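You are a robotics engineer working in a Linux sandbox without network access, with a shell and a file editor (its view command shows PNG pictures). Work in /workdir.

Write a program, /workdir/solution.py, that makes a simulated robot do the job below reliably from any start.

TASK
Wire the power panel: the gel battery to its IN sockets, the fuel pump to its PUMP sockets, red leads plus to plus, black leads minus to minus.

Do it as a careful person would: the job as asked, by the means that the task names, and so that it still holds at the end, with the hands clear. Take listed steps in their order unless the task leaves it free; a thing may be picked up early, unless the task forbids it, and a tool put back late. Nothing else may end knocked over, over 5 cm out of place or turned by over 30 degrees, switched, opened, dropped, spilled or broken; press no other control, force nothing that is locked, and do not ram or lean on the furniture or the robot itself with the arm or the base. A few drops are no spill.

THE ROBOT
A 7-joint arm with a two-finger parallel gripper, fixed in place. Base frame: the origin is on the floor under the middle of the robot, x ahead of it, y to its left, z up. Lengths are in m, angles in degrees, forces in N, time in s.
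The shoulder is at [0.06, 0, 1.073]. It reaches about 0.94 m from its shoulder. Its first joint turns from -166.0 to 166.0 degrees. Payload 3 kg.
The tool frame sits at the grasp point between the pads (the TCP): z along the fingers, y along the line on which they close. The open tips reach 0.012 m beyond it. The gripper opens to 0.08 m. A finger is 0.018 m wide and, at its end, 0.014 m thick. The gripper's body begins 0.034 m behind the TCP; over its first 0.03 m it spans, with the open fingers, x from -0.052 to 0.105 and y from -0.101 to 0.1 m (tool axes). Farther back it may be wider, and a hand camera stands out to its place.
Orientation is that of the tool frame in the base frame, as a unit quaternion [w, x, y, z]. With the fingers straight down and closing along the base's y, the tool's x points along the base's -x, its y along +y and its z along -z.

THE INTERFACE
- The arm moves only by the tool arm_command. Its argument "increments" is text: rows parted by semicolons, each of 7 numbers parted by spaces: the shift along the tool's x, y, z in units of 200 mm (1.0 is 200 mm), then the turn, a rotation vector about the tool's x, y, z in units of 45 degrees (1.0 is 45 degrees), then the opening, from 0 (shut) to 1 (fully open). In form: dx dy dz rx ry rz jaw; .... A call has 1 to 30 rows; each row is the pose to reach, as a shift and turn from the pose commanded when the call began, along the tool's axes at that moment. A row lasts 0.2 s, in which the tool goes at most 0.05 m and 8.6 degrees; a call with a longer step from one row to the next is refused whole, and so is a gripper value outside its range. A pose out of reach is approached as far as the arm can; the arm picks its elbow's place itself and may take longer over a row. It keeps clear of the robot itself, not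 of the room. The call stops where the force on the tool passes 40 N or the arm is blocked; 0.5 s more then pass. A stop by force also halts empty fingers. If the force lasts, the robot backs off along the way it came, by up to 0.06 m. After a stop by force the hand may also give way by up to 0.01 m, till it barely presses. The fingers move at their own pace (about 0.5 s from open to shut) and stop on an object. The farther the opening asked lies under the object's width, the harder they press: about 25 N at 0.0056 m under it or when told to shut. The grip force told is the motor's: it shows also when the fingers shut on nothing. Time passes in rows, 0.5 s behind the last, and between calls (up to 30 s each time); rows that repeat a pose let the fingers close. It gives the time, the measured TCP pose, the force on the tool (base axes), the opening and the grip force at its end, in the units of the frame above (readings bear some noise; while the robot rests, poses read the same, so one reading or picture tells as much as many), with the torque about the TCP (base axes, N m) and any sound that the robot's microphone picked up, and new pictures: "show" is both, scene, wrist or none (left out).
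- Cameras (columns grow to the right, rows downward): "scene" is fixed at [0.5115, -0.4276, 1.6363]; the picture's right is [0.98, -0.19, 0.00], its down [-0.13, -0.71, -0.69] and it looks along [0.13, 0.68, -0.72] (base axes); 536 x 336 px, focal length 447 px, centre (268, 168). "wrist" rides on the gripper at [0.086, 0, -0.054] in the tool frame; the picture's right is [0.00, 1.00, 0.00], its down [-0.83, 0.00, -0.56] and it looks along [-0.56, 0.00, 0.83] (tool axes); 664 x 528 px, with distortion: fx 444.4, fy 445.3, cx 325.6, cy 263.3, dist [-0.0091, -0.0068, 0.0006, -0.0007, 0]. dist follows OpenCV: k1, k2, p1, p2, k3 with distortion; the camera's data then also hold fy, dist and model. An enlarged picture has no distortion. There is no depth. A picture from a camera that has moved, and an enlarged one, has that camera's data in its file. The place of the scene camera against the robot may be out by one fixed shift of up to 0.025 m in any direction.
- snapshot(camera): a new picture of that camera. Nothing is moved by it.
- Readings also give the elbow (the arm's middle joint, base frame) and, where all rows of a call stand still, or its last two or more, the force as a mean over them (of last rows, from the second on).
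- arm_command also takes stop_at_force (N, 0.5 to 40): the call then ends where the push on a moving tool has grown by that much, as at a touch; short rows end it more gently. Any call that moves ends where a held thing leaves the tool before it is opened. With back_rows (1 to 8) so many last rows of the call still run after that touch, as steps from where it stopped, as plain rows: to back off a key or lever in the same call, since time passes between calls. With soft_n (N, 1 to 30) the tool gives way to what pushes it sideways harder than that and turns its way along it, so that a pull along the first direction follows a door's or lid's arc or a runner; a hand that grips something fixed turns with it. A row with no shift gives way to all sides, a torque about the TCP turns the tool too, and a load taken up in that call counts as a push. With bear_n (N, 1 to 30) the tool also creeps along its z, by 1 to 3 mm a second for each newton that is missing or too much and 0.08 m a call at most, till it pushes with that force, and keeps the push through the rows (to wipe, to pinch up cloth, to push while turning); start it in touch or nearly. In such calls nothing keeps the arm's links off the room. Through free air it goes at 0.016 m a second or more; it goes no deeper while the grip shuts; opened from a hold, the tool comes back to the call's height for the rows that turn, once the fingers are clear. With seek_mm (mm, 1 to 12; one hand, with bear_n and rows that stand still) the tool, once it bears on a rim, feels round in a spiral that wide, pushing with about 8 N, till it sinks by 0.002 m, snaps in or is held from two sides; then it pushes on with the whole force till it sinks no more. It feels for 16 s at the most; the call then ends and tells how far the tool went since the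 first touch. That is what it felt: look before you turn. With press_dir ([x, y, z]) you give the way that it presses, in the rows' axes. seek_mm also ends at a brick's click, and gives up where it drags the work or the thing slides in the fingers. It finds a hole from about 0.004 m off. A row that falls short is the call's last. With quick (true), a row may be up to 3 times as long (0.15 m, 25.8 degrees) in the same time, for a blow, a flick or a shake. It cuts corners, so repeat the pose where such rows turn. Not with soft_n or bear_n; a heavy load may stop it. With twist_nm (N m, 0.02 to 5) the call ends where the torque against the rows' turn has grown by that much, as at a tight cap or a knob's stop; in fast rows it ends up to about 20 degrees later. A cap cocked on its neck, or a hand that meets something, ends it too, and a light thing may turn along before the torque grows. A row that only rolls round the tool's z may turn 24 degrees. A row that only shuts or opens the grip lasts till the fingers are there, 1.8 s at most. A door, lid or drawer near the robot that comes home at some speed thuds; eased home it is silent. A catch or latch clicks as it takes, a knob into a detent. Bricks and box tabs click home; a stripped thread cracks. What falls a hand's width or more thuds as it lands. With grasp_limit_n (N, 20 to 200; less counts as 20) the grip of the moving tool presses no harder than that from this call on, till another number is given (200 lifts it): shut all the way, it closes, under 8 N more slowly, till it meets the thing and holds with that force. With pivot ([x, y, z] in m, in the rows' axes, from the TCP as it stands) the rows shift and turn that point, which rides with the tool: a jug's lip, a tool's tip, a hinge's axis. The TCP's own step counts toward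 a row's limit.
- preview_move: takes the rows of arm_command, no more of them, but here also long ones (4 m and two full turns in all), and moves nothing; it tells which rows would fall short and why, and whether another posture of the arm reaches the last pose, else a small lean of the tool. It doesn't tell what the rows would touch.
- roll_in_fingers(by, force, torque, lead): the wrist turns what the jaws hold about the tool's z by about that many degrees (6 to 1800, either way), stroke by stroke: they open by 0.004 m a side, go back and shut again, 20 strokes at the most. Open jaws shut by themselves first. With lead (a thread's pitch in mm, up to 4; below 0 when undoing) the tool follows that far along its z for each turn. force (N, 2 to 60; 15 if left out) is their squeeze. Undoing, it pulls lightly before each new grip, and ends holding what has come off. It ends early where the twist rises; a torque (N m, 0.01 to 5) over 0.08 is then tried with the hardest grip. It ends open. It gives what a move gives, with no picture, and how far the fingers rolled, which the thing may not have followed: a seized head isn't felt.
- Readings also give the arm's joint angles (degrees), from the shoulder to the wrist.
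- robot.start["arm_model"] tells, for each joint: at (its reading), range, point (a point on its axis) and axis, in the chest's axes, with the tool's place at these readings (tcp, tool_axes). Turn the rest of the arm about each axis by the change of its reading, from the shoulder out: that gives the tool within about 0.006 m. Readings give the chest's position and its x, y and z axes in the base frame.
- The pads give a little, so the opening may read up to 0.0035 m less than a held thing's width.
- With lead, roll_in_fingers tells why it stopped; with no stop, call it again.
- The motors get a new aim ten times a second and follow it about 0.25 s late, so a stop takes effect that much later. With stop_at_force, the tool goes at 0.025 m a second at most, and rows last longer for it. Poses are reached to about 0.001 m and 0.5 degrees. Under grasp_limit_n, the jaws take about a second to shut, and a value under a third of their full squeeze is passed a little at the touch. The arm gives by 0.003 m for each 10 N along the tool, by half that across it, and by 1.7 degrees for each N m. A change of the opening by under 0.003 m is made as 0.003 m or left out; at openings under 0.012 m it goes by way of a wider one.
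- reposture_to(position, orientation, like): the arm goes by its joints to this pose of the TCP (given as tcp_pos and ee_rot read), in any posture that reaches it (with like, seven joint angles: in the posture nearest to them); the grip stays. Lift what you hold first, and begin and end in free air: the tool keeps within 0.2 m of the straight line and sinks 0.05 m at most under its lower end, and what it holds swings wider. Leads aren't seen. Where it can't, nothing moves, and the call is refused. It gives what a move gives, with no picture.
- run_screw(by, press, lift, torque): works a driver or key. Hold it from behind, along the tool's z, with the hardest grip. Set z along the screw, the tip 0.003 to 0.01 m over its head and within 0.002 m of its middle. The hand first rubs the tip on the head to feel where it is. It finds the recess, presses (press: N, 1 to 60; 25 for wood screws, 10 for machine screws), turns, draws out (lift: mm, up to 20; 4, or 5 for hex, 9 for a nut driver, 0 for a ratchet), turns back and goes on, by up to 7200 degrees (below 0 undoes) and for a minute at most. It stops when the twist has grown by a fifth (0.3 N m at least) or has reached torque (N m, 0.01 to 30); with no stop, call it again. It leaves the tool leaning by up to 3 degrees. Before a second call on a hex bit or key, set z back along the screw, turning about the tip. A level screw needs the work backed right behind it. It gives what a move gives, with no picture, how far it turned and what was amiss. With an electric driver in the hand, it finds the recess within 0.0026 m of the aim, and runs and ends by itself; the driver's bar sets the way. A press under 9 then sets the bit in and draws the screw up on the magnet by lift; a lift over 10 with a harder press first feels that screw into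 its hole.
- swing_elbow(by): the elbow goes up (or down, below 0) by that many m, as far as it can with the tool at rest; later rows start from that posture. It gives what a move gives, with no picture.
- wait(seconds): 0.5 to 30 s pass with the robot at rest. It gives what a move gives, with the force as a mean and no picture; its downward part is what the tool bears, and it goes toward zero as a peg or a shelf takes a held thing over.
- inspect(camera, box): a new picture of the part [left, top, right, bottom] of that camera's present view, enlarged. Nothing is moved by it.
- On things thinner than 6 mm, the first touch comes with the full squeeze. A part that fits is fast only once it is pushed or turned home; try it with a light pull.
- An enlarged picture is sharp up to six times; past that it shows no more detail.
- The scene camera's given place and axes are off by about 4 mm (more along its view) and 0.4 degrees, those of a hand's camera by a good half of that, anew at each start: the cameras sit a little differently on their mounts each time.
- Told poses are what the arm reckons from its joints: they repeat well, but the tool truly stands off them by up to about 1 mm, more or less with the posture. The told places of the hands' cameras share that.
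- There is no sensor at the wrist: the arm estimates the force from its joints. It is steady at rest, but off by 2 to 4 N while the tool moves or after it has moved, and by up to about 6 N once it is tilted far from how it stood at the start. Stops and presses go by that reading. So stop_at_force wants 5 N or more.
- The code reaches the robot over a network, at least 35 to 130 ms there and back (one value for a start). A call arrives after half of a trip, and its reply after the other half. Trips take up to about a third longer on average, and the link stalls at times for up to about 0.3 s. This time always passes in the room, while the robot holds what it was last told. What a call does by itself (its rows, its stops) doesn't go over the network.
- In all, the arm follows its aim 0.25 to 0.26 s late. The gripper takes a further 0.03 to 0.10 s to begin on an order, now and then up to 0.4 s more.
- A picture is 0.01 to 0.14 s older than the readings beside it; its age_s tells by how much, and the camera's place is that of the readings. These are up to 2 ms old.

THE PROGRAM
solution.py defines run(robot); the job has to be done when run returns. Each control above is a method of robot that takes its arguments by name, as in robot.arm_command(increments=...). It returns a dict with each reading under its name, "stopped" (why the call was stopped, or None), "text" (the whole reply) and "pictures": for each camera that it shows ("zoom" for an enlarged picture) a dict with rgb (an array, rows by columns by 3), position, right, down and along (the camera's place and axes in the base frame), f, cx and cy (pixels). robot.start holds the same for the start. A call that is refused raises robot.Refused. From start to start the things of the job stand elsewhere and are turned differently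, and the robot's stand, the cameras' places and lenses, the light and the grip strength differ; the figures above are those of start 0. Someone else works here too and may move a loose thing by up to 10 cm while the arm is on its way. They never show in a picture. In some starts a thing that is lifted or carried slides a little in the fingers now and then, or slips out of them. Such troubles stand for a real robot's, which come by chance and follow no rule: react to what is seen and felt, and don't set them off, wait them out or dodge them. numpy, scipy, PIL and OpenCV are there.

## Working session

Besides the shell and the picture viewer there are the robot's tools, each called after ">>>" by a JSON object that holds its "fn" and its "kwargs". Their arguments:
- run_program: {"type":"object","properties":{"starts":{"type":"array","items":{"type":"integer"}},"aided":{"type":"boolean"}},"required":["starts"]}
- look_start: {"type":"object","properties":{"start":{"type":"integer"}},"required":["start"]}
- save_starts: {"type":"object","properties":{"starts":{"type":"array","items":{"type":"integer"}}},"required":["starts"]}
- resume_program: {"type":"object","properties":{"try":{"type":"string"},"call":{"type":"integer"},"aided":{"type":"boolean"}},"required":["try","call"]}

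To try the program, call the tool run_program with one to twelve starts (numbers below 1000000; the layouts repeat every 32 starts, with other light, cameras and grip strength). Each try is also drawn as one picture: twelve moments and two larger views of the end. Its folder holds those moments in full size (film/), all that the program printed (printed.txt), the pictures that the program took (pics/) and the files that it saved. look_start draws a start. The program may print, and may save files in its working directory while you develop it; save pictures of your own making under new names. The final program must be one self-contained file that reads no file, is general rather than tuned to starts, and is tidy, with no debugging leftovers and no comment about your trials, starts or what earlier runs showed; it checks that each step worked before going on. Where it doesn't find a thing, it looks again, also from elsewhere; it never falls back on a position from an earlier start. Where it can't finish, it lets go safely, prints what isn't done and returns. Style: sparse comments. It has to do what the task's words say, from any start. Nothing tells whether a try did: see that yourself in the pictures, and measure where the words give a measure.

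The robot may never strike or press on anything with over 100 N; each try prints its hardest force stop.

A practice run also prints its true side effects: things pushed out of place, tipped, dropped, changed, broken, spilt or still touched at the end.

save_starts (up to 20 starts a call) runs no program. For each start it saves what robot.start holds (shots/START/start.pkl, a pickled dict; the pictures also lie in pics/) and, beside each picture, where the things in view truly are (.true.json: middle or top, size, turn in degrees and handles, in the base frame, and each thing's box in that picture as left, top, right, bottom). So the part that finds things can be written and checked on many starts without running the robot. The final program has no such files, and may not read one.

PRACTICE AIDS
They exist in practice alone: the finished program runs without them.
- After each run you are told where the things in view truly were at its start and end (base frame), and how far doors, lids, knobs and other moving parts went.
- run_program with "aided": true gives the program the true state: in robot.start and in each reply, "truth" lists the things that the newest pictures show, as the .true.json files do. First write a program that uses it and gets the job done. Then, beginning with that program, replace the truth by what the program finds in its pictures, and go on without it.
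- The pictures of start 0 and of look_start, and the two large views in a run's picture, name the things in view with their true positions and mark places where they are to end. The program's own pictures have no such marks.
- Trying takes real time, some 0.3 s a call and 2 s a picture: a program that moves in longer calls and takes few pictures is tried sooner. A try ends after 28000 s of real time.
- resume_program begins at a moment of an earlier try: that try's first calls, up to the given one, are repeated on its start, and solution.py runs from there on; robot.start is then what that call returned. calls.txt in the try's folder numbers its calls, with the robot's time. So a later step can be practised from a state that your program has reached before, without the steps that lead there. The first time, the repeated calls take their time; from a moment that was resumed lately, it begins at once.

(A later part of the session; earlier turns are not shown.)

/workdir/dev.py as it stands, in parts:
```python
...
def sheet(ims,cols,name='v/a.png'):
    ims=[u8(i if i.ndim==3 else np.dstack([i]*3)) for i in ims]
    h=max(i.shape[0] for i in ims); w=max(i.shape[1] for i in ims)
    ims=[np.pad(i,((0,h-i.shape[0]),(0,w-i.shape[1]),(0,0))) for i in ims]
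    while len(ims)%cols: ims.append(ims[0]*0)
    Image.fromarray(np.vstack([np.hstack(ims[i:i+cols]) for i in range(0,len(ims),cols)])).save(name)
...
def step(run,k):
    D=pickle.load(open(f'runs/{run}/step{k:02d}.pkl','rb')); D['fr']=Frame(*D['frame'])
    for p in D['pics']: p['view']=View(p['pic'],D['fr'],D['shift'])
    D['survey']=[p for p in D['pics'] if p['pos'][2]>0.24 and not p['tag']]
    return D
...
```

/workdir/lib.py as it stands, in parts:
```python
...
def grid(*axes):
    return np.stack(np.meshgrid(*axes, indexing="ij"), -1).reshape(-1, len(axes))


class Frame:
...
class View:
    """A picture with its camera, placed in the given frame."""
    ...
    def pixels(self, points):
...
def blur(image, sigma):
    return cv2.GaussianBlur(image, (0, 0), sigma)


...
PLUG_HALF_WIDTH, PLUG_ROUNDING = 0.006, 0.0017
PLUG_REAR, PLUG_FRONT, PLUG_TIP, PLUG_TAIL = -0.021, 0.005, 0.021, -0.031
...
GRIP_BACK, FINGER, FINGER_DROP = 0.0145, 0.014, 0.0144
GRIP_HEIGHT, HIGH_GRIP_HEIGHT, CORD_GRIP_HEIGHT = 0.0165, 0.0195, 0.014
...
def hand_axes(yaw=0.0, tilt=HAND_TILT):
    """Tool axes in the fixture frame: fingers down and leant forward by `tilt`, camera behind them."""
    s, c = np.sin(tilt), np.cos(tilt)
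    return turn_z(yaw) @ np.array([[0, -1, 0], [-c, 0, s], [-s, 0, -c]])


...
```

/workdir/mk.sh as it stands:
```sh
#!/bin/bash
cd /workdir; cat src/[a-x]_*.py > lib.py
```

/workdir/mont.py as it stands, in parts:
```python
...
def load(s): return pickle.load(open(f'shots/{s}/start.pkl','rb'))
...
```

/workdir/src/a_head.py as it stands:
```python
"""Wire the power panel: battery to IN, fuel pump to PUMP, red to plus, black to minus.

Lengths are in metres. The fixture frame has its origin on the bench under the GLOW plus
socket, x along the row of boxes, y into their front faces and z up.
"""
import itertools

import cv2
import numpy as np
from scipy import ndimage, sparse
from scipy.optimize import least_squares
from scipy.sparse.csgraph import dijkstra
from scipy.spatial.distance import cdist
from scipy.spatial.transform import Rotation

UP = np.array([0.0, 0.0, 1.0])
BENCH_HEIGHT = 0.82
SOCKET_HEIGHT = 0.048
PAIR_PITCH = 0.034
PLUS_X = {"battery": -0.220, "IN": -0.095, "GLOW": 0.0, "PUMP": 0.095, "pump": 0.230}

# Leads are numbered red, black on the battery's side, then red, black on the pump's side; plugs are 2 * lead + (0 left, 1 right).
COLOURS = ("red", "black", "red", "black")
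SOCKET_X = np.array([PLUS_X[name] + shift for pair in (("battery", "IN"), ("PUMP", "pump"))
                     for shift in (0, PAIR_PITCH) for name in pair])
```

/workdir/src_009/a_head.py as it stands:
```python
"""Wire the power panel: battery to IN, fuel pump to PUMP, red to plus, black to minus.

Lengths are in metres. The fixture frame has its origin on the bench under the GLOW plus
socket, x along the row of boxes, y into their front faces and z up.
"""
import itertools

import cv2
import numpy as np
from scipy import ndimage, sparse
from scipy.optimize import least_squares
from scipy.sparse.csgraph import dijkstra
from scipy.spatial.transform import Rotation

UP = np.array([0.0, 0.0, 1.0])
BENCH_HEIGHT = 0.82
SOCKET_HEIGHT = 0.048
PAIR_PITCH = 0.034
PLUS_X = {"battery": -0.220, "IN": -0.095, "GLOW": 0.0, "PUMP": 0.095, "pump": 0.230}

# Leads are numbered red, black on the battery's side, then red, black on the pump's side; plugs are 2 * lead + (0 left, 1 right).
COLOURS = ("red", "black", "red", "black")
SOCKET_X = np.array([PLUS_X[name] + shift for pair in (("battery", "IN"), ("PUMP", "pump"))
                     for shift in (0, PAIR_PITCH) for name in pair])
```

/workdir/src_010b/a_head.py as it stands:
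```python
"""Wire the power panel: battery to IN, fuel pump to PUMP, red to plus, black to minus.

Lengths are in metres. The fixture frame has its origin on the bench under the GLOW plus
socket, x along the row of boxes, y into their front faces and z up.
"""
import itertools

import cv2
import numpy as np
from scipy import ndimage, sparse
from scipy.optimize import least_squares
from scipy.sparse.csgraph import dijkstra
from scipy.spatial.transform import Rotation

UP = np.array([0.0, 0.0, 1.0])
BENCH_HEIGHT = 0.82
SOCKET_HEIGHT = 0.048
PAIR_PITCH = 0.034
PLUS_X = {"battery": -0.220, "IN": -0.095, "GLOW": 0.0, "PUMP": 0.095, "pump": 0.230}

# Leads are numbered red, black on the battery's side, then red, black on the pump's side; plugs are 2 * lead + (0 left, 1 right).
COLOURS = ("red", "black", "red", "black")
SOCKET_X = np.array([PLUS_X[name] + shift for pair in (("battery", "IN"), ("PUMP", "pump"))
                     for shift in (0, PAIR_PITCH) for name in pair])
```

```bash
cd /workdir && cat > t10.py <<'E'
from dev import *
import sys
G=dict(base=0.0047,end=0.0028,cone=0.0102,flat=0.005,front=0.025,top=0.006,w=[2,1,1,1,1.5,1.5],sat=0.12,neutral=0.5,tang=1.0,sig=1.5)
def held_plug(views,G=G,around=None):
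    logs = [blur(np.log(view.rgb + 8), G['sig']) for view in views]
    slopes = [np.dstack([cv2.Sobel(log, cv2.CV_32F, *order) for log in logs]) for order in ((1,0),(0,1))]
    angles = np.radians(np.linspace(-20, 200, 12))
    ring = np.c_[np.cos(angles), 0 * angles, np.sin(angles)]
    run, right = np.linspace(-0.003, 0.003, 12)[:, None], np.array([1.0, 0, 0])
    normals = np.array([ring, UP + 0 * run, right + 0 * run, -right + 0 * run, ring, UP + 0 * run])
    edges = normals * np.array([G['base'], G['flat'], G['flat'], G['flat'], G['end'], G['top']])[:, None, None]
    edges += [0 * ring, run * right, run * UP, run * UP, 0 * ring - [0, G['cone'], 0], run * right + [0, G['front'], 0]]
    maps=[]
    for a in np.radians(np.arange(0,180,20)):
        S=[]
        for log in logs:
            gx,gy=(cv2.Sobel(log, cv2.CV_32F, *order) for order in ((1,0),(0,1)))
            S.append(np.maximum(np.linalg.norm(gx*np.cos(a)+gy*np.sin(a),axis=-1)-G['tang']*np.linalg.norm(gy*np.cos(a)-gx*np.sin(a),axis=-1),0))
        s=np.min(S,0); maps.append((s/(s+G['sat'])).astype(np.float32))
    maps=np.array(maps); wide=np.array([blur(m,2.0) for m in maps])
    kind=np.round(np.degrees(np.arctan2(normals[...,2],-normals[...,0]))%180/20).astype(int)%9
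    view=views[0]
    def scores(poses, M, parts):
        turns = Rotation.from_rotvec(poses[:, 3:] * right).as_matrix()
        px=np.round(view.pixels(poses[:, None, None, :3] + np.einsum("nij,pkj->npki", turns, edges[:parts]))).astype(int)
        strength=M[kind[:parts],np.clip(px[...,1],0,M.shape[1]-1),np.clip(px[...,0],0,M.shape[2]-1)].mean(-1)
        strength[:, 5:] = np.where(poses[:, 3:] < -0.2, G['neutral'], strength[:, 5:])
        return strength @ G['w'][:parts]/sum(G['w'][:parts]),strength
    poses = grid(np.arange(-10, 11) * 0.00025, np.arange(-2, 3) * 0.003 - 0.006, np.arange(-56, -3) * 0.00025, [0])
    faces = poses[np.argsort(-scores(poses, wide, 4)[0])[:8]]
    poses = (faces[:, None] + grid([0], [0], np.arange(-2, 3) * 0.00015, np.radians(np.arange(-28, 13, 0.5)))).reshape(-1, 4)
    pose = poses[scores(poses, wide, 6)[0].argmax()]
    steps = np.arange(-2, 3)
    for _ in range(2):
        poses = pose + grid(steps * 0.0001, steps * 0.001, steps * 0.00015, steps * 0.005)
        found,st = scores(poses, maps, 6); pose = poses[found.argmax()]
    return found.max(), pose, st[found.argmax()], edges, maps
H=pickle.load(open('held.pkl','rb')); N={h['name']:h for h in H}
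PAIRS_=[(h,N[h['name'][:-1]+'g']) for h in H if h['name'][-1]=='r' and h['name'][:-1]+'g' in N and abs(N[h['name'][:-1]+'g']['tilt']-h['tilt'])<=1]
def V(h): return View(h['pic'],Frame(*h['fr']),h['shift'])
def ev(hs,G=G,both=True):
    R=[]
    for h,g in hs:
        s,q,st,*_=held_plug([V(h),V(g)][:1+both],G); a=np.radians(h['tilt']-90)
        rear=h['c']-0.021*np.array([0,np.cos(a),np.sin(a)])
        R.append([s,*(q[:3]-rear)*1000,np.degrees(q[3]-a),h['tilt'],*st])
    return np.array(R)
if __name__=='__main__':
    hs=[p for i,p in enumerate(PAIRS_) if i%3==0 or p[0]['tilt']<88]
    for both in (True,False):
        t=time.time(); R=ev(hs,both=both); print(len(hs),(time.time()-t)/len(hs))
        print(np.percentile(R,[2,10,50,90,98],axis=0).round(2))
        print([(h[0]['name'],h[0]['tilt'],int(r[3]),int(r[4])) for h,r in zip(hs,R) if abs(r[4]-np.median(R[:,4]))>2][:24])
E
python t10.py
```

```text
70 0.35163723741258895
[[  0.44  -2.22  -9.64   0.12 -28.1   72.38   0.23   0.22   0.27   0.18   0.13   0.5 ]
 [  0.5   -1.53  -8.38   1.08 -26.21  76.     0.28   0.63   0.44   0.53   0.19   0.5 ]
 [  0.55  -0.17  -6.38   2.57  -3.14  90.     0.39   0.76   0.7    0.76   0.38   0.5 ]
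 [  0.61   0.68  -1.28   4.58   0.49  91.     0.52   0.85   0.91   0.87   0.52   0.89]
 [  0.63   1.21   1.49   8.1   10.52  92.62   0.57   0.88   0.94   0.93   0.59   0.91]]
[('0_0/8r', 90, 11, -21), ('0_0/12r', 90, 4, 8), ('0_16/9r', 91, 3, -19), ('0_18/1r', 90, 2, -26), ('0_18/5r', 90, 8, -26), ('0_18/8r', 91, 3, -20), ('0_19/11r', 90, 2, -1), ('0_22/7r', 90, 7, -26), ('0_22/10r', 91, 2, 7), ('0_23/2r', 91, 2, -1), ('0_23/10r', 94, 6, -31), ('0_23/14r', 86, 1, -19), ('0_23/15r', 90, 1, 0), ('0_24/5r', 90, 2, -1), ('0_24/8r', 89, 1, -26), ('0_25/7r', 90, 2, -27), ('0_25/10r', 90, 3, -23), ('0_27/2r', 89, 2, -18), ('0_27/9r', 89, 3, -25), ('0_3/19r', 90, 6, -9), ('1_33/6r', 90, 3, -26), ('1_33/13r', 90, 3, -21), ('1_33/15r', 72, 2, 6), ('1_34/3r', 88, 2, -20)]
70 0.21072896548679898
[[  0.55  -2.42  -9.82   0.61 -25.97  72.38   0.36   0.33   0.34   0.29   0.24   0.5 ]
 [  0.58  -1.68  -8.83   1.5  -20.7   76.     0.4    0.66   0.51   0.68   0.31   0.5 ]
 [  0.63  -0.15  -6.09   2.59  -1.79  90.     0.5    0.8    0.74   0.76   0.49   0.8 ]
 [  0.68   0.76  -1.2    4.03   5.19  91.     0.59   0.86   0.92   0.89   0.64   0.91]
 [  0.69   1.12   1.79   6.73  11.15  92.62   0.66   0.91   0.97   0.91   0.73   0.93]]
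[('0_0/4r', 91, 3, 2), ('0_0/12r', 90, 4, 9), ('0_16/9r', 91, 2, 2), ('0_18/1r', 90, 1, -26), ('0_18/8r', 91, 2, -20), ('0_23/10r', 94, 6, 3), ('0_23/14r', 86, 0, -13), ('0_24/8r', 89, 2, -25), ('0_25/10r', 90, 3, -19), ('0_27/2r', 89, 2, -17), ('0_3/19r', 90, 3, 11), ('0_7/7r', 89, 2, -23), ('1_33/13r', 90, 2, -26), ('1_33/15r', 72, 2, 6), ('1_33/16r', 80, 3, -7), ('1_34/3r', 88, 2, -20), ('1_34/6r', 90, 1, -24), ('1_35/6r', 90, 5, -8), ('1_36/10r', 90, 2, 10), ('1_37/16r', 90, 3, -19), ('1_38/5r', 89, 2, 0), ('1_38/10r', 73, 3, 0), ('1_41/6r', 89, 3, 11), ('1_41/9r', 90, 2, 5)]
```

```bash
cd /workdir && cat > t11.py <<'E'
from t10 import *
ims=[]
for n in eval(sys.argv[1]):
    h=N[n]; v=V(h); s,q,st,edges,maps=held_plug([v]); im=u8(255*(v.rgb/255)**0.6)
    P=q[:3]+edges.reshape(-1,3)@Rotation.from_rotvec([q[3],0,0]).as_matrix().T
    for c in np.round(v.pixels(P)).astype(int): cv2.circle(im,tuple(map(int,c)),1,(0,255,0),-1)
    ims.append(lab(im[::-1,::-1][110:,170:500],f"{n} t{h['tilt']} {np.degrees(q[3]):.0f} y{q[1]*1000:.0f}"))
    ims.append(255*maps.max(0)[::-1,::-1][110:,170:500])
sheet(ims,6)
E
python t11.py "['1_34/3r','1_34/4r','1_40/2r','1_41/6r','1_33/16r','0_18/1r']"
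```

```text
(no output)
```

View /workdir/v/a.png

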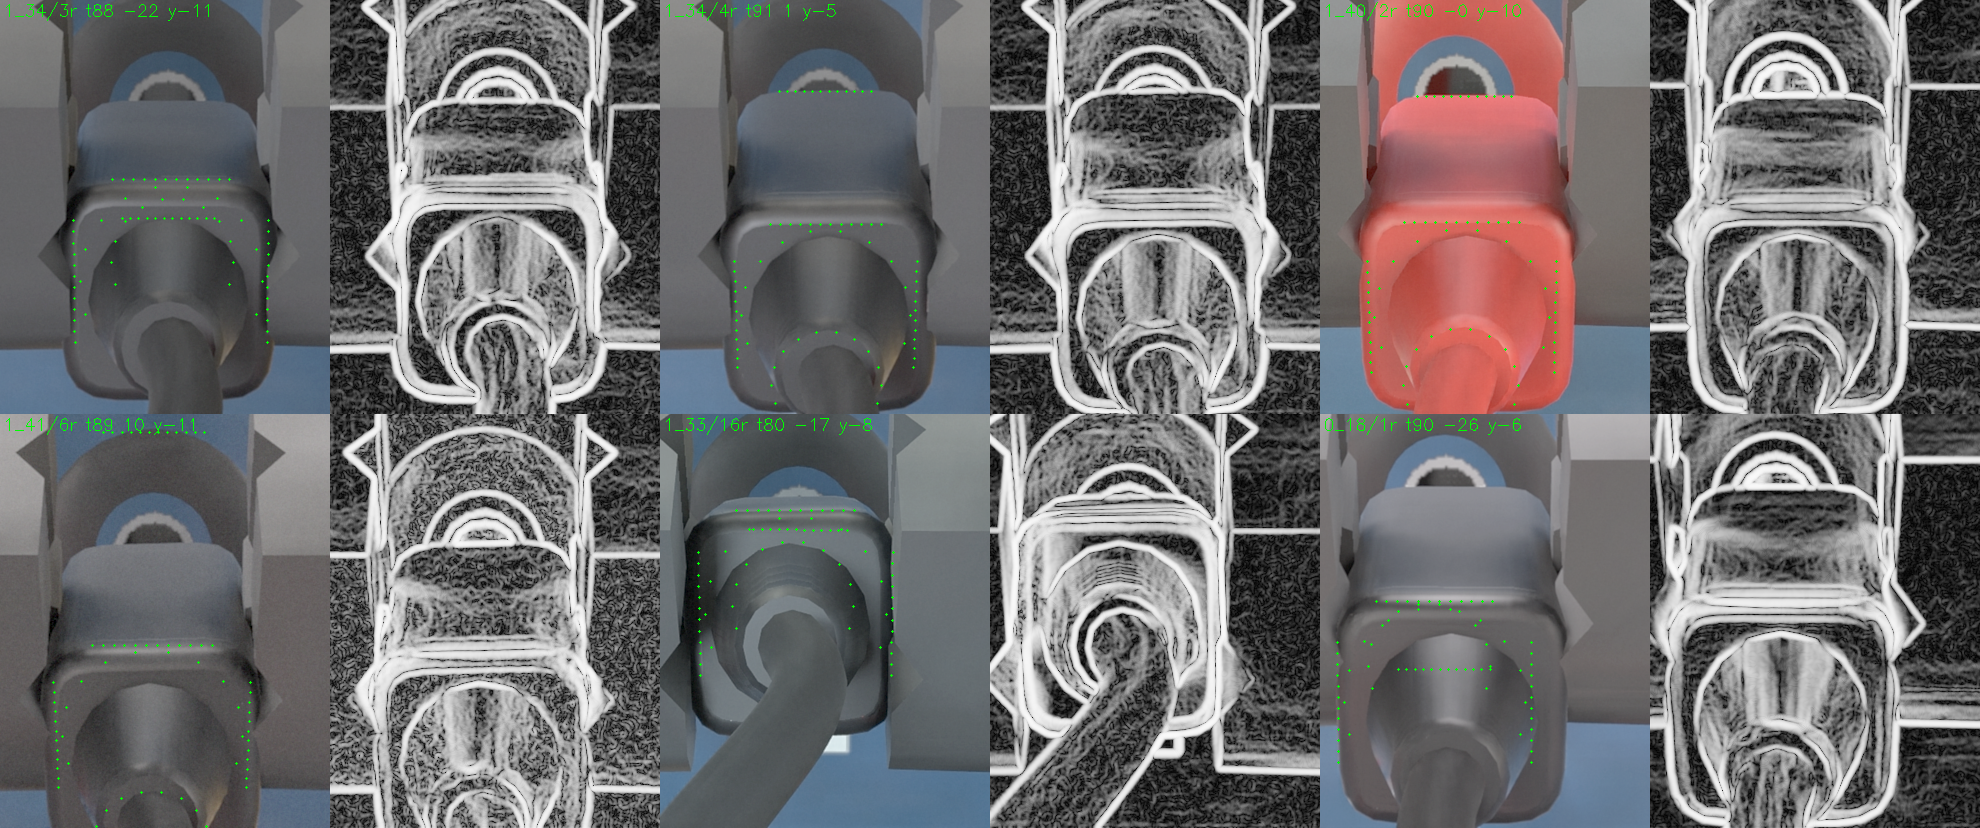

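```bash
cd /workdir && cat > t10.py <<'E'
from dev import *
import sys
G=dict(base=0.0043,end=0.0027,cone=0.0102,flat=0.0048,front=0.025,top=0.006,w=[3,1,0.5,0.5,1.5,1],sat=0.25,neutral=0.3,tang=1.0,sig=1.5,hp=5,hpw=1.0)
def edge_maps(view,G):
    log = blur(np.log(view.rgb + 8), G['sig'])
    gx,gy=(cv2.Sobel(log, cv2.CV_32F, *order) for order in ((1,0),(0,1)))
    maps=[]
    for a in np.radians(np.arange(0,180,20)):
        s=np.maximum(np.linalg.norm(gx*np.cos(a)+gy*np.sin(a),axis=-1)-G['tang']*np.linalg.norm(gy*np.cos(a)-gx*np.sin(a),axis=-1),0)
        s=(s/(s+G['sat'])).astype(np.float32); maps.append(s-G['hpw']*blur(s,G['hp']))
    maps=np.array(maps); return maps,np.array([blur(m,1.5) for m in maps])
def held_plug(views,G=G,M=None):
    view=views[0]; maps,wide=M or edge_maps(view,G)
    angles = np.radians(np.linspace(-20, 200, 23))
    ring = np.c_[np.cos(angles), 0 * angles, np.sin(angles)]
    run, right = np.linspace(-0.003, 0.003, 23)[:, None], np.array([1.0, 0, 0])
    normals = np.array([ring, UP + 0 * run, right + 0 * run, -right + 0 * run, ring, UP + 0 * run])
    edges = normals * np.array([G['base'], G['flat'], G['flat'], G['flat'], G['end'], G['top']])[:, None, None]
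    edges += [0 * ring, run * right, run * UP, run * UP, 0 * ring - [0, G['cone'], 0], run * right + [0, G['front'], 0]]
    kind=np.round(np.degrees(np.arctan2(normals[...,2],-normals[...,0]))%180/20).astype(int)%9
    def scores(poses, M, parts):
        turns = Rotation.from_rotvec(poses[:, 3:] * right).as_matrix()
        px=np.round(view.pixels(poses[:, None, None, :3] + np.einsum("nij,pkj->npki", turns, edges[:parts]))).astype(int)
        strength=M[kind[:parts],np.clip(px[...,1],0,M.shape[1]-1),np.clip(px[...,0],0,M.shape[2]-1)].mean(-1)
        strength[:, 5:] = np.where(poses[:, 3:] < -0.2, G['neutral']*0.3, strength[:, 5:])
        return strength @ G['w'][:parts]/sum(G['w'][:parts]),strength
    poses = grid(np.arange(-10, 11) * 0.0002, np.arange(-2, 3) * 0.0025 - 0.006, np.arange(-70, 0) * 0.0002, [0])
    faces = poses[np.argsort(-scores(poses, wide, 4)[0])[:8]]
    poses = (faces[:, None] + grid([0], [0], np.arange(-1, 2) * 0.00015, np.radians(np.arange(-28, 13, 0.25)))).reshape(-1, 4)
    pose = poses[scores(poses, wide, 6)[0].argmax()]
    steps = np.arange(-2, 3)
    for _ in range(2):
        poses = pose + grid(steps * 0.00007, steps * 0.0006, steps * 0.0001, steps * 0.003)
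        found,st = scores(poses, maps, 6); pose = poses[found.argmax()]
    return found.max(), pose, st[found.argmax()], edges, maps
H=pickle.load(open('held.pkl','rb')); N={h['name']:h for h in H}
def V(h): return View(h['pic'],Frame(*h['fr']),h['shift'])
def ev(hs,G=G,Ms=None):
    R=[]
    for i,h in enumerate(hs):
        s,q,st,*_=held_plug([V(h)],G,Ms and Ms[i]); a=np.radians(h['tilt']-90)
        rear=h['c']-0.021*np.array([0,np.cos(a),np.sin(a)])
        R.append([s,*(q[:3]-rear)*1000,np.degrees(q[3]-a),h['tilt'],*st])
    return np.array(R)
def rep(hs,R):
    print(np.percentile(R,[2,10,50,90,98],axis=0).round(2))
    bad=[(h['name'],h['tilt'],int(r[3]),int(r[4])) for h,r in zip(hs,R) if abs(r[4]-np.median(R[:,4]))>2]; print(len(bad),len(hs),bad[:14])
HS=[h for i,h in enumerate(H) if h['name'][-1]=='r' and (i%5==0 or h['tilt']<88)]
if __name__=='__main__':
    Ms=[edge_maps(V(h),G) for h in HS]; R=ev(HS,G,Ms); rep(HS,R); best=R[:,0].mean()
    for key,d in [('base',1e-4),('flat',1e-4),('end',1e-4),('cone',4e-4)]*2:
        for sg in (1,-1):
            g=dict(G); g[key]+=sg*d; r=ev(HS,g,Ms)
            if r[:,0].mean()>best: best=r[:,0].mean(); G.update(g); R=r; break
    print(G); rep(HS,R)
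E
python t10.py
```

```text
[[  0.14  -2.43  -5.2    0.12 -14.19  72.     0.14  -0.14  -0.01  -0.12   0.03   0.08]
 [  0.16  -1.99  -4.73   0.32  -1.48  73.     0.19  -0.     0.03  -0.07   0.04   0.09]
 [  0.19  -0.11  -3.47   1.13  -0.67  90.     0.24   0.24   0.09   0.05   0.09   0.33]
 [  0.22   0.75  -1.94   1.98   2.93  91.     0.33   0.31   0.21   0.13   0.15   0.38]
 [  0.23   0.91  -1.57   2.3    7.12  91.28   0.36   0.33   0.22   0.19   0.21   0.41]]
12 44 [('0_0/12r', 90, 1, -3), ('1_33/15r', 72, 2, 2), ('1_33/16r', 80, 1, -12), ('1_37/0r', 90, 0, -24), ('1_38/10r', 73, 1, 7), ('1_51/15r', 73, 0, 5), ('1_51/16r', 72, 0, 6), ('1_51/19r', 76, 0, 7), ('1_51/20r', 73, 0, 2), ('1_51/21r', 76, 0, 2), ('1_51/22r', 76, 0, 2), ('1_51/23r', 73, 0, 3)]
{'base': 0.0042, 'end': 0.0026000000000000003, 'cone': 0.009800000000000001, 'flat': 0.0049, 'front': 0.025, 'top': 0.006, 'w': [3, 1, 0.5, 0.5, 1.5, 1], 'sat': 0.25, 'neutral': 0.3, 'tang': 1.0, 'sig': 1.5, 'hp': 5, 'hpw': 1.0}
[[ 0.14 -2.12 -6.49 -0.82 -1.79 72.    0.13  0.07 -0.01 -0.03  0.01  0.09]
 [ 0.16 -1.86 -5.69  0.26 -1.39 73.    0.17  0.17  0.04  0.01  0.03  0.1 ]
 [ 0.21 -0.18 -4.53  1.53 -0.59 90.    0.27  0.27  0.13  0.09  0.09  0.33]
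 [ 0.24  0.77 -1.36  2.27  5.52 91.    0.33  0.31  0.19  0.2   0.16  0.37]
 [ 0.26  1.03  2.5   2.64  7.61 91.28  0.37  0.33  0.2   0.24  0.22  0.41]]
10 44 [('0_0/12r', 90, 2, 4), ('1_33/15r', 72, 0, 6), ('1_38/10r', 73, 2, 7), ('1_51/15r', 73, 0, 6), ('1_51/16r', 72, 0, 7), ('1_51/19r', 76, 0, 6), ('1_51/20r', 73, 0, 2), ('1_51/21r', 76, 1, 1), ('1_51/22r', 76, 0, 2), ('1_51/23r', 73, 0, 2)]
```

```bash
cd /workdir && cat > t12.py <<'E'
from t10 import *
ims=[]
for s,k in ((51,7),(51,8),(51,10),(51,13),(34,4),(40,2)):
    D=step(f'011_start{s}',k+1); p=[p for p in D['pics'] if p['tag']=='ready'][0]; v=p['view']; im=u8(v.rgb).copy()
    so=D['sockets'][np.abs(D['sockets'][:,0]-p['pos'][0]).argmin()]
    a=np.linspace(0,6.3,40)
    for r in (0.0028,0.009):
        for c in np.round(v.pixels(so+r*np.c_[np.cos(a),0*a,np.sin(a)])).astype(int): cv2.circle(im,tuple(map(int,c)),2,(0,255,0),-1)
    cv2.polylines(im,[np.round(v.pixels(p['pos']+np.array([[0,-0.006,-0.02],[0,-0.006,0.005]]))).astype(np.int32)],False,(255,255,0),1)
    print(s,D['shift']*1000,(p['pos']-so)*1000,Rotation.from_matrix(hand_axes().T@p['axes']).as_rotvec(degrees=True))
    ims.append(lab(im[::-1,::-1][:450,170:500],f'{s}/{k}'))
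sheet(ims,6)
E
python t12.py
```

```text
51 [-1.2   1.5   2.96] [  0.325 -41.63    9.817] [-0.004  0.132  0.312]
51 [-1.2   1.5   2.96] [ -0.109 -41.902  10.346] [-0.352  0.035 -0.403]
51 [-1.2   1.5   2.96] [  0.096 -41.306  11.157] [0.097 0.068 0.034]
51 [-1.2   1.5   2.96] [ -0.108 -40.939  10.783] [-0.087 -0.115 -0.04 ]
34 [ 0.04 -0.96 -4.04] [ -0.485 -41.262  10.383] [0.356 0.061 0.084]
40 [-1.5  -1.92 -4.7 ] [  0.353 -41.743  10.026] [-0.093  0.129 -0.05 ]
```

View /workdir/v/a.png

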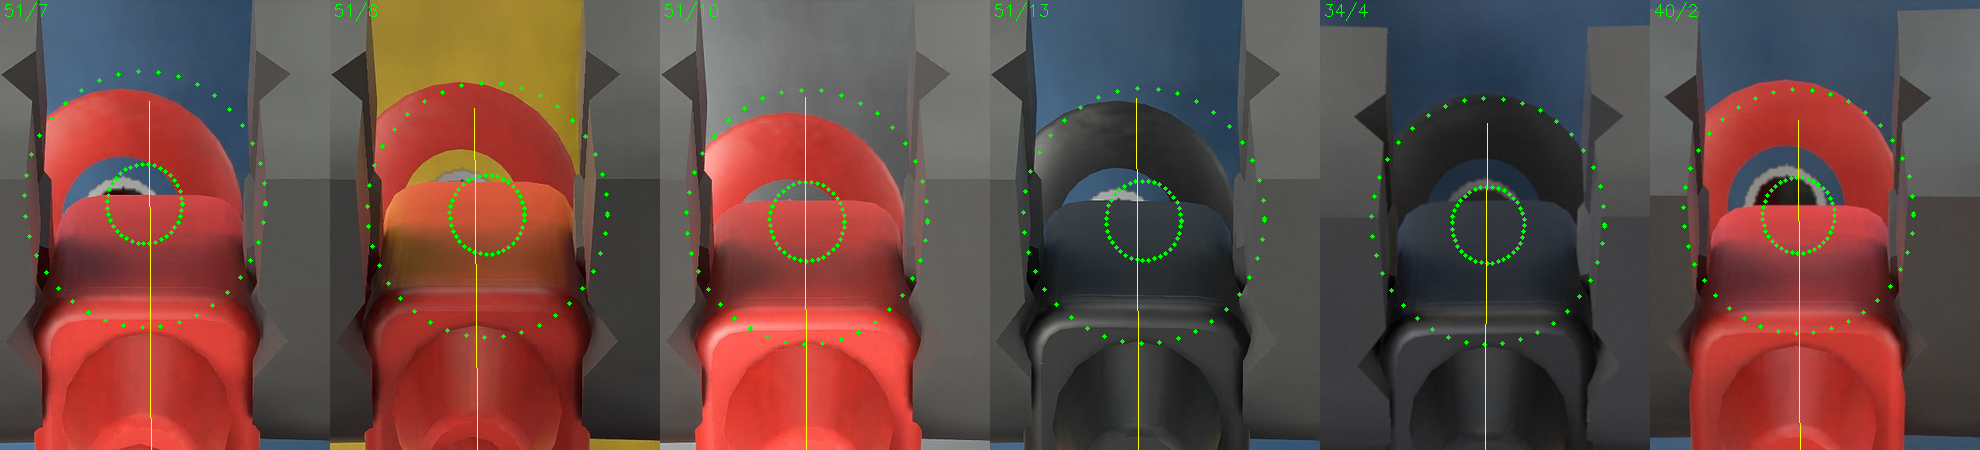

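```bash
cd /workdir && cat > src/h_held.py <<'E'


def edge_maps(rgb, angles):
    """How sharply a picture changes across lines of each direction."""
    log = blur(np.log(rgb + 8), 1.5)
    gx, gy = cv2.Sobel(log, cv2.CV_32F, 1, 0), cv2.Sobel(log, cv2.CV_32F, 0, 1)
    maps = []
    for cos, sin in zip(np.cos(angles), np.sin(angles)):
        step = np.maximum(np.linalg.norm(gx * cos + gy * sin, axis=-1) - np.linalg.norm(gy * cos - gx * sin, axis=-1), 0)
        strength = step / (step + 0.25)
        maps.append(blur(strength, 1.2) - blur(strength, 5))
    return np.array(maps)


def held_plug(view, tcp):
    """Tip and pitch of the plug in the fingers, from the edges of its rear face, its cone and its front."""
    maps = edge_maps(view.rgb, np.radians(np.arange(0, 180, 20)))
    arc, run = np.radians(np.linspace(-20, 200, 23)), np.linspace(-0.003, 0.003, 23)[:, None]
    ring, ups, rights = np.c_[np.cos(arc), 0 * arc, np.sin(arc)], UP + 0 * run, RIGHT + 0 * run
    normals = np.array([ring, ups, rights, -rights, ring, ups])
    edges = normals * np.array([0.0043, 0.0048, 0.0048, 0.0048, 0.0027, PLUG_HALF_WIDTH])[:, None, None]
    edges += [0 * ring, run * RIGHT, run * UP, run * UP, 0 * ring - [0, 0.01, 0], run * RIGHT + [0, 0.025, 0]]
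    slants = np.round(np.degrees(np.arctan2(normals[..., 2], -normals[..., 0])) / 20).astype(int) % len(maps)
    level = np.array([0, PLUG_REAR + GRIP_BACK, PLUG_HALF_WIDTH - GRIP_HEIGHT])

    def scores(poses, parts):
        turns = Rotation.from_rotvec(poses[:, 3:] * RIGHT).as_matrix()
        points = tcp + level + poses[:, None, None, :3] + np.einsum("nij,pkj->npki", turns, edges[:parts])
        columns, rows = np.moveaxis(np.clip(np.round(view.pixels(points)).astype(int), 0, np.array(maps.shape[:0:-1]) - 1), -1, 0)
        strength = maps[slants[:parts], rows, columns].mean(-1)
        strength[:, 5:] = np.where(rows[:, -1:, 11] - rows[:, 1:2, 11] > 0.36 * (rows[:, 1:2, 11] - rows[:, 2:3, 11]), strength[:, 5:], 0.1)
        # A plug that lay nose down was gripped with its rear end higher.
        unlikely = 8 * np.maximum(-0.026 * poses[:, 3] - poses[:, 2] - 0.002, 0)
        return np.average(strength, 1, [3, 1, 0.5, 0.5, 1.5, 1][:parts]) - unlikely

    poses = grid(np.arange(-10, 11) * 0.0002, np.arange(-3, 2) * 0.0025, np.arange(-20, 56) * 0.0002, [0])
    faces = poses[np.argsort(-scores(poses, 4))[:8]]
    poses = (faces[:, None] + grid([0], [0], np.arange(-1, 2) * 0.00015, np.radians(np.arange(-24, 13, 0.25)))).reshape(-1, 4)
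    pose = poses[scores(poses, 6).argmax()]
    sight = tcp + level + pose[:3] - view.eye
    rear = view.eye + sight * (1 - pose[1] / sight[1])
    return rear + (PLUG_TIP - PLUG_REAR) * np.array([0, np.cos(pose[3]), np.sin(pose[3])]), pose[3]
E
sed -i 's/^UP = np.array(\[0.0, 0.0, 1.0\])/RIGHT, AHEAD, UP = np.eye(3)/' src/a_head.py; ./mk.sh; cat > t10.py <<'E'
from dev import *
H=pickle.load(open('held.pkl','rb')); N={h['name']:h for h in H}
def V(h): return View(h['pic'],Frame(*h['fr']),h['shift'])
def ev(hs):
    R=[]
    for h in hs:
        tip,q=held_plug(V(h),np.zeros(3)); a=np.radians(h['tilt']-90)
        R.append([*(tip-h['c']-0.021*np.array([0,np.cos(a),np.sin(a)]))*1000,np.degrees(q-a),h['tilt']])
    return np.array(R)
for tag in 'rg':
    hs=[h for i,h in enumerate(H) if h['name'][-1]==tag and (tag=='r' or i%3==0 or h['tilt']<88)]; t=time.time(); R=ev(hs); print((time.time()-t)/len(hs))
    print(np.percentile(R,[2,10,50,90,98],axis=0).round(1))
    bad=[(h['name'],h['tilt'],int(r[2]),int(r[3])) for h,r in zip(hs,R) if abs(r[3]-np.median(R[:,3]))>2]; print(len(bad),len(hs),bad[:20])
E
python t10.py
```

```text
0.3471502531021037
[[-2.  -4.6 -2.1 -3.9 73. ]
 [-1.  -2.6 -0.9 -1.3 88. ]
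 [-0.  -1.1  0.2 -0.8 90. ]
 [ 0.7  0.2  1.1  0.  91. ]
 [ 1.   1.   2.7  2.6 93. ]]
15 187 [('0_22/9r', 90, -3, -3), ('0_23/10r', 94, 3, -10), ('0_25/3r', 93, -2, -4), ('1_33/15r', 72, 7, 7), ('1_33/19r', 90, 0, -3), ('1_33/20r', 89, -1, -4), ('1_38/10r', 73, -2, -4), ('1_40/7r', 91, -2, -3), ('1_51/15r', 73, 1, 2), ('1_51/16r', 72, 5, 7), ('1_51/19r', 76, 5, 6), ('1_51/20r', 73, 1, 2), ('1_51/21r', 76, 2, 2), ('1_51/22r', 76, 2, 2), ('1_51/23r', 73, 2, 2)]
0.34788275824652776
[[-2.5 -5.  -2.7 -4.2 72. ]
 [-1.3 -2.8 -1.2 -1.5 77.4]
 [-0.2 -1.   0.4 -0.5 90. ]
 [ 0.7  0.7  3.5  3.7 91. ]
 [ 1.3  2.8 11.4 13.3 91. ]]
32 135 [('0_0/3g', 91, -1, -2), ('0_16/13g', 90, 4, 4), ('0_16/15g', 90, -2, -4), ('0_22/1g', 90, 3, 5), ('0_22/3g', 90, -3, -4), ('0_27/4g', 89, -1, -4), ('0_3/5g', 90, 3, 3), ('0_7/4g', 90, -2, -4), ('1_33/2g', 90, 4, 4), ('1_33/15g', 72, 3, 3), ('1_33/16g', 80, 12, 13), ('1_35/7g', 86, -2, -3), ('1_35/9g', 90, -3, -4), ('1_35/15g', 78, 1, 1), ('1_35/16g', 77, 0, 2), ('1_35/21g', 90, -3, -3), ('1_35/22g', 71, 1, 1), ('1_38/7g', 90, 0, -3), ('1_38/10g', 73, 17, 23), ('1_38/12g', 87, 3, 2)]
```

```bash
cd /workdir && ls && wc -l src/*.py && cat mk.sh && cat src/a_head.py src/b_cam.py src/m_arm.py
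```

```text
S0.npy
base0.py
cam0.py
dev.py
devrun.py
e1.py
e2.py
e3.py
e4.py
e5.py
held.pkl
lg.sh
lg2.sh
lib.py
mk.sh
mont.py
old_job.py
pics
runs
sheet.py
shifts.npy
shots
solution.py
src
src_009
src_010b
start0
t0.py
t1.py
t10.py
t11.py
t12.py
t2.py
t3.py
t4.py
t5.py
t6.py
t7.py
t8.py
t9.py
t_cross.py
t_lead.py
t_plan.py
t_plug.py
t_seat.py
v
   25 src/a_head.py
   81 src/b_cam.py
   47 src/c_fix.py
   72 src/d_ring.py
  159 src/e_plug.py
  226 src/f_lead.py
  318 src/g_plan.py
   42 src/h_held.py
   62 src/m_arm.py
  255 src/n_job.py
 1287 total
#!/bin/bash
cd /workdir; cat src/[a-x]_*.py > lib.py
"""Wire the power panel: battery to IN, fuel pump to PUMP, red to plus, black to minus.

Lengths are in metres. The fixture frame has its origin on the bench under the GLOW plus
socket, x along the row of boxes, y into their front faces and z up.
"""
import itertools

import cv2
import numpy as np
from scipy import ndimage, sparse
from scipy.optimize import least_squares
from scipy.sparse.csgraph import dijkstra
from scipy.spatial.distance import cdist
from scipy.spatial.transform import Rotation

RIGHT, AHEAD, UP = np.eye(3)
BENCH_HEIGHT = 0.82
SOCKET_HEIGHT = 0.048
PAIR_PITCH = 0.034
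PLUS_X = {"battery": -0.220, "IN": -0.095, "GLOW": 0.0, "PUMP": 0.095, "pump": 0.230}

# Leads are numbered red, black on the battery's side, then red, black on the pump's side; plugs are 2 * lead + (0 left, 1 right).
COLOURS = ("red", "black", "red", "black")
SOCKET_X = np.array([PLUS_X[name] + shift for pair in (("battery", "IN"), ("PUMP", "pump"))
                     for shift in (0, PAIR_PITCH) for name in pair])

def turn_z(angle):
    c, s = np.cos(angle), np.sin(angle)
    return np.array([[c, -s, 0.0], [s, c, 0.0], [0.0, 0.0, 1.0]])


def grid(*axes):
    return np.stack(np.meshgrid(*axes, indexing="ij"), -1).reshape(-1, len(axes))


class Frame:
    def __init__(self, origin=(0.0, 0.0, 0.0), axes=np.eye(3)):
        self.origin, self.axes = np.array(origin, float), axes

    def local(self, point):
        return (np.asarray(point, float) - self.origin) @ self.axes

    def world(self, point):
        return self.origin + np.asarray(point, float) @ self.axes.T


class View:
    """A picture with its camera, placed in the given frame."""

    def __init__(self, picture, frame=Frame(), shift=(0.0, 0.0, 0.0)):
        self.picture = picture
        self.rgb = np.asarray(picture["rgb"], np.float32)
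        u, _, vt = np.linalg.svd(np.array([picture[k] for k in ("right", "down", "along")], float))
        self.axes = u @ vt @ frame.axes
        self.eye = frame.local(picture["position"]) + np.asarray(shift) @ self.axes
        self.focal = np.array([picture["f"], picture.get("fy", picture["f"])])
        self.centre = np.array([picture["cx"], picture["cy"]])
        self.dist = np.array(picture.get("dist", np.zeros(5)), float)

    def pixels(self, points):
        q = (np.asarray(points, float) - self.eye) @ self.axes.T
        depth = np.maximum(q[..., 2], 1e-3)
        x, y = q[..., 0] / depth, q[..., 1] / depth
        r2 = np.minimum(x * x + y * y, 2.0)
        k1, k2, p1, p2, k3 = self.dist
        gain = 1 + r2 * (k1 + r2 * (k2 + r2 * k3))
        xd = x * gain + 2 * p1 * x * y + p2 * (r2 + 2 * x * x)
        yd = y * gain + p1 * (r2 + 2 * y * y) + 2 * p2 * x * y
        return np.stack([xd, yd], -1) * self.focal + self.centre

    def rays(self, pixels):
        matrix = np.array([[self.focal[0], 0, self.centre[0]], [0, self.focal[1], self.centre[1]], [0, 0, 1]])
        flat = cv2.undistortPoints(np.array(pixels, float).reshape(-1, 1, 2), matrix, self.dist).reshape(-1, 2)
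        return (np.c_[flat, np.ones(len(flat))] @ self.axes).reshape(np.shape(pixels)[:-1] + (3,))

    def on_plane(self, pixels, axis, level):
        rays = self.rays(pixels)
        return self.eye + rays * ((level - self.eye[axis]) / rays[..., axis])[..., None]

    def sees(self, points, margin=0):
        px = self.pixels(points)
        return np.all((px >= margin) & (px <= np.array(self.rgb.shape[1::-1]) - 1 - margin), -1)

    def sample(self, points, image=None):
        return pick(self.rgb if image is None else image, self.pixels(points))


def pick(image, pixels):
    """Bilinear values of an image at any array of pixels."""
    flat = np.clip(pixels, -10, 4000).astype(np.float32).reshape(-1, 2)
    rows = np.pad(flat, ((0, -len(flat) % 512), (0, 0))).reshape(-1, 512, 2)
    values = cv2.remap(image, rows, None, cv2.INTER_LINEAR, borderMode=cv2.BORDER_REPLICATE)
    return values.reshape((-1,) + image.shape[2:])[:len(flat)].reshape(pixels.shape[:-1] + image.shape[2:])


def blur(image, sigma):
    return cv2.GaussianBlur(image, (0, 0), sigma)


def ramp(value, low, high):
    return np.clip((value - low) / (high - low), 0, 1)


def redness(rgb):
    return (rgb[..., 0] - np.maximum(rgb[..., 1], rgb[..., 2])) / (rgb[..., 0] + 25)


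class Arm:
    """Motion and pictures, in the fixture frame."""

    def __init__(self, robot):
        self.robot, self.reply = robot, robot.start
        self.frame, self.camera_shift = Frame(), np.zeros(3)
        self.gap = min(robot.start["opening"], 0.08)

    @property
    def pos(self):
        return self.frame.local(self.reply["tcp_pos"])

    @property
    def axes(self):
        return self.frame.axes.T @ Rotation.from_quat(np.roll(self.reply["ee_rot"], -1)).as_matrix()

    @property
    def force(self):
        return np.array(self.reply["contact_force"]) @ self.frame.axes

    def line(self, pos=None, axes=None, gap=None, step=0.045, rest=0, after=None):
        """Poses, one for each row, that lead straight to the given one."""
        path = list(after or [])
        pos0, axes0, gap0 = path[-1] if path else (self.pos, self.axes, self.gap)
        shift = np.zeros(3) if pos is None else np.asarray(pos, float) - pos0
        turn = np.zeros(3) if axes is None else Rotation.from_matrix(axes0.T @ axes).as_rotvec()
        count = max(1, int(np.ceil(max(np.linalg.norm(shift) / step, np.linalg.norm(turn) / 0.135))))
        for t in np.arange(1, count + 1) / count:
            path.append((pos0 + t * shift, axes0 @ Rotation.from_rotvec(t * turn).as_matrix(), gap0 if gap is None else gap))
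        return path + path[-1:] * rest

    def follow(self, path, **options):
        """Run the poses; True if nothing stopped the arm."""
        while path:
            pos0, axes0 = self.pos, self.axes
            rows = [[*((pos - pos0) @ axes0 / 0.2), *(Rotation.from_matrix(axes0.T @ axes).as_rotvec() / (np.pi / 4)), gap / 0.08]
                    for pos, axes, gap in path[:30]]
            self.reply = self.robot.arm_command(increments="; ".join(" ".join(f"{v:.5f}" for v in row) for row in rows), **options)
            self.gap, path = path[len(rows) - 1][2], path[30:]
            if self.reply["stopped"]:
                return False
        return True

    def move(self, pos=None, axes=None, gap=None, step=0.045, rest=0, **options):
        return self.follow(self.line(pos, axes, gap, step, rest), **options)

    def through(self, points, axes=None, step=0.03, **options):
        path = []
        for point in points:
            path = self.line(point, axes, step=step, after=path)
        return self.follow(path, **options)

    def view(self, picture):
        return View(picture, self.frame, self.camera_shift)

    def look(self):
        return self.view(self.robot.snapshot(camera="wrist")["pictures"]["wrist"])

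    def zoom(self, box):
        return self.view(self.robot.inspect(camera="wrist", box=[int(v) for v in box])["pictures"]["zoom"])
```

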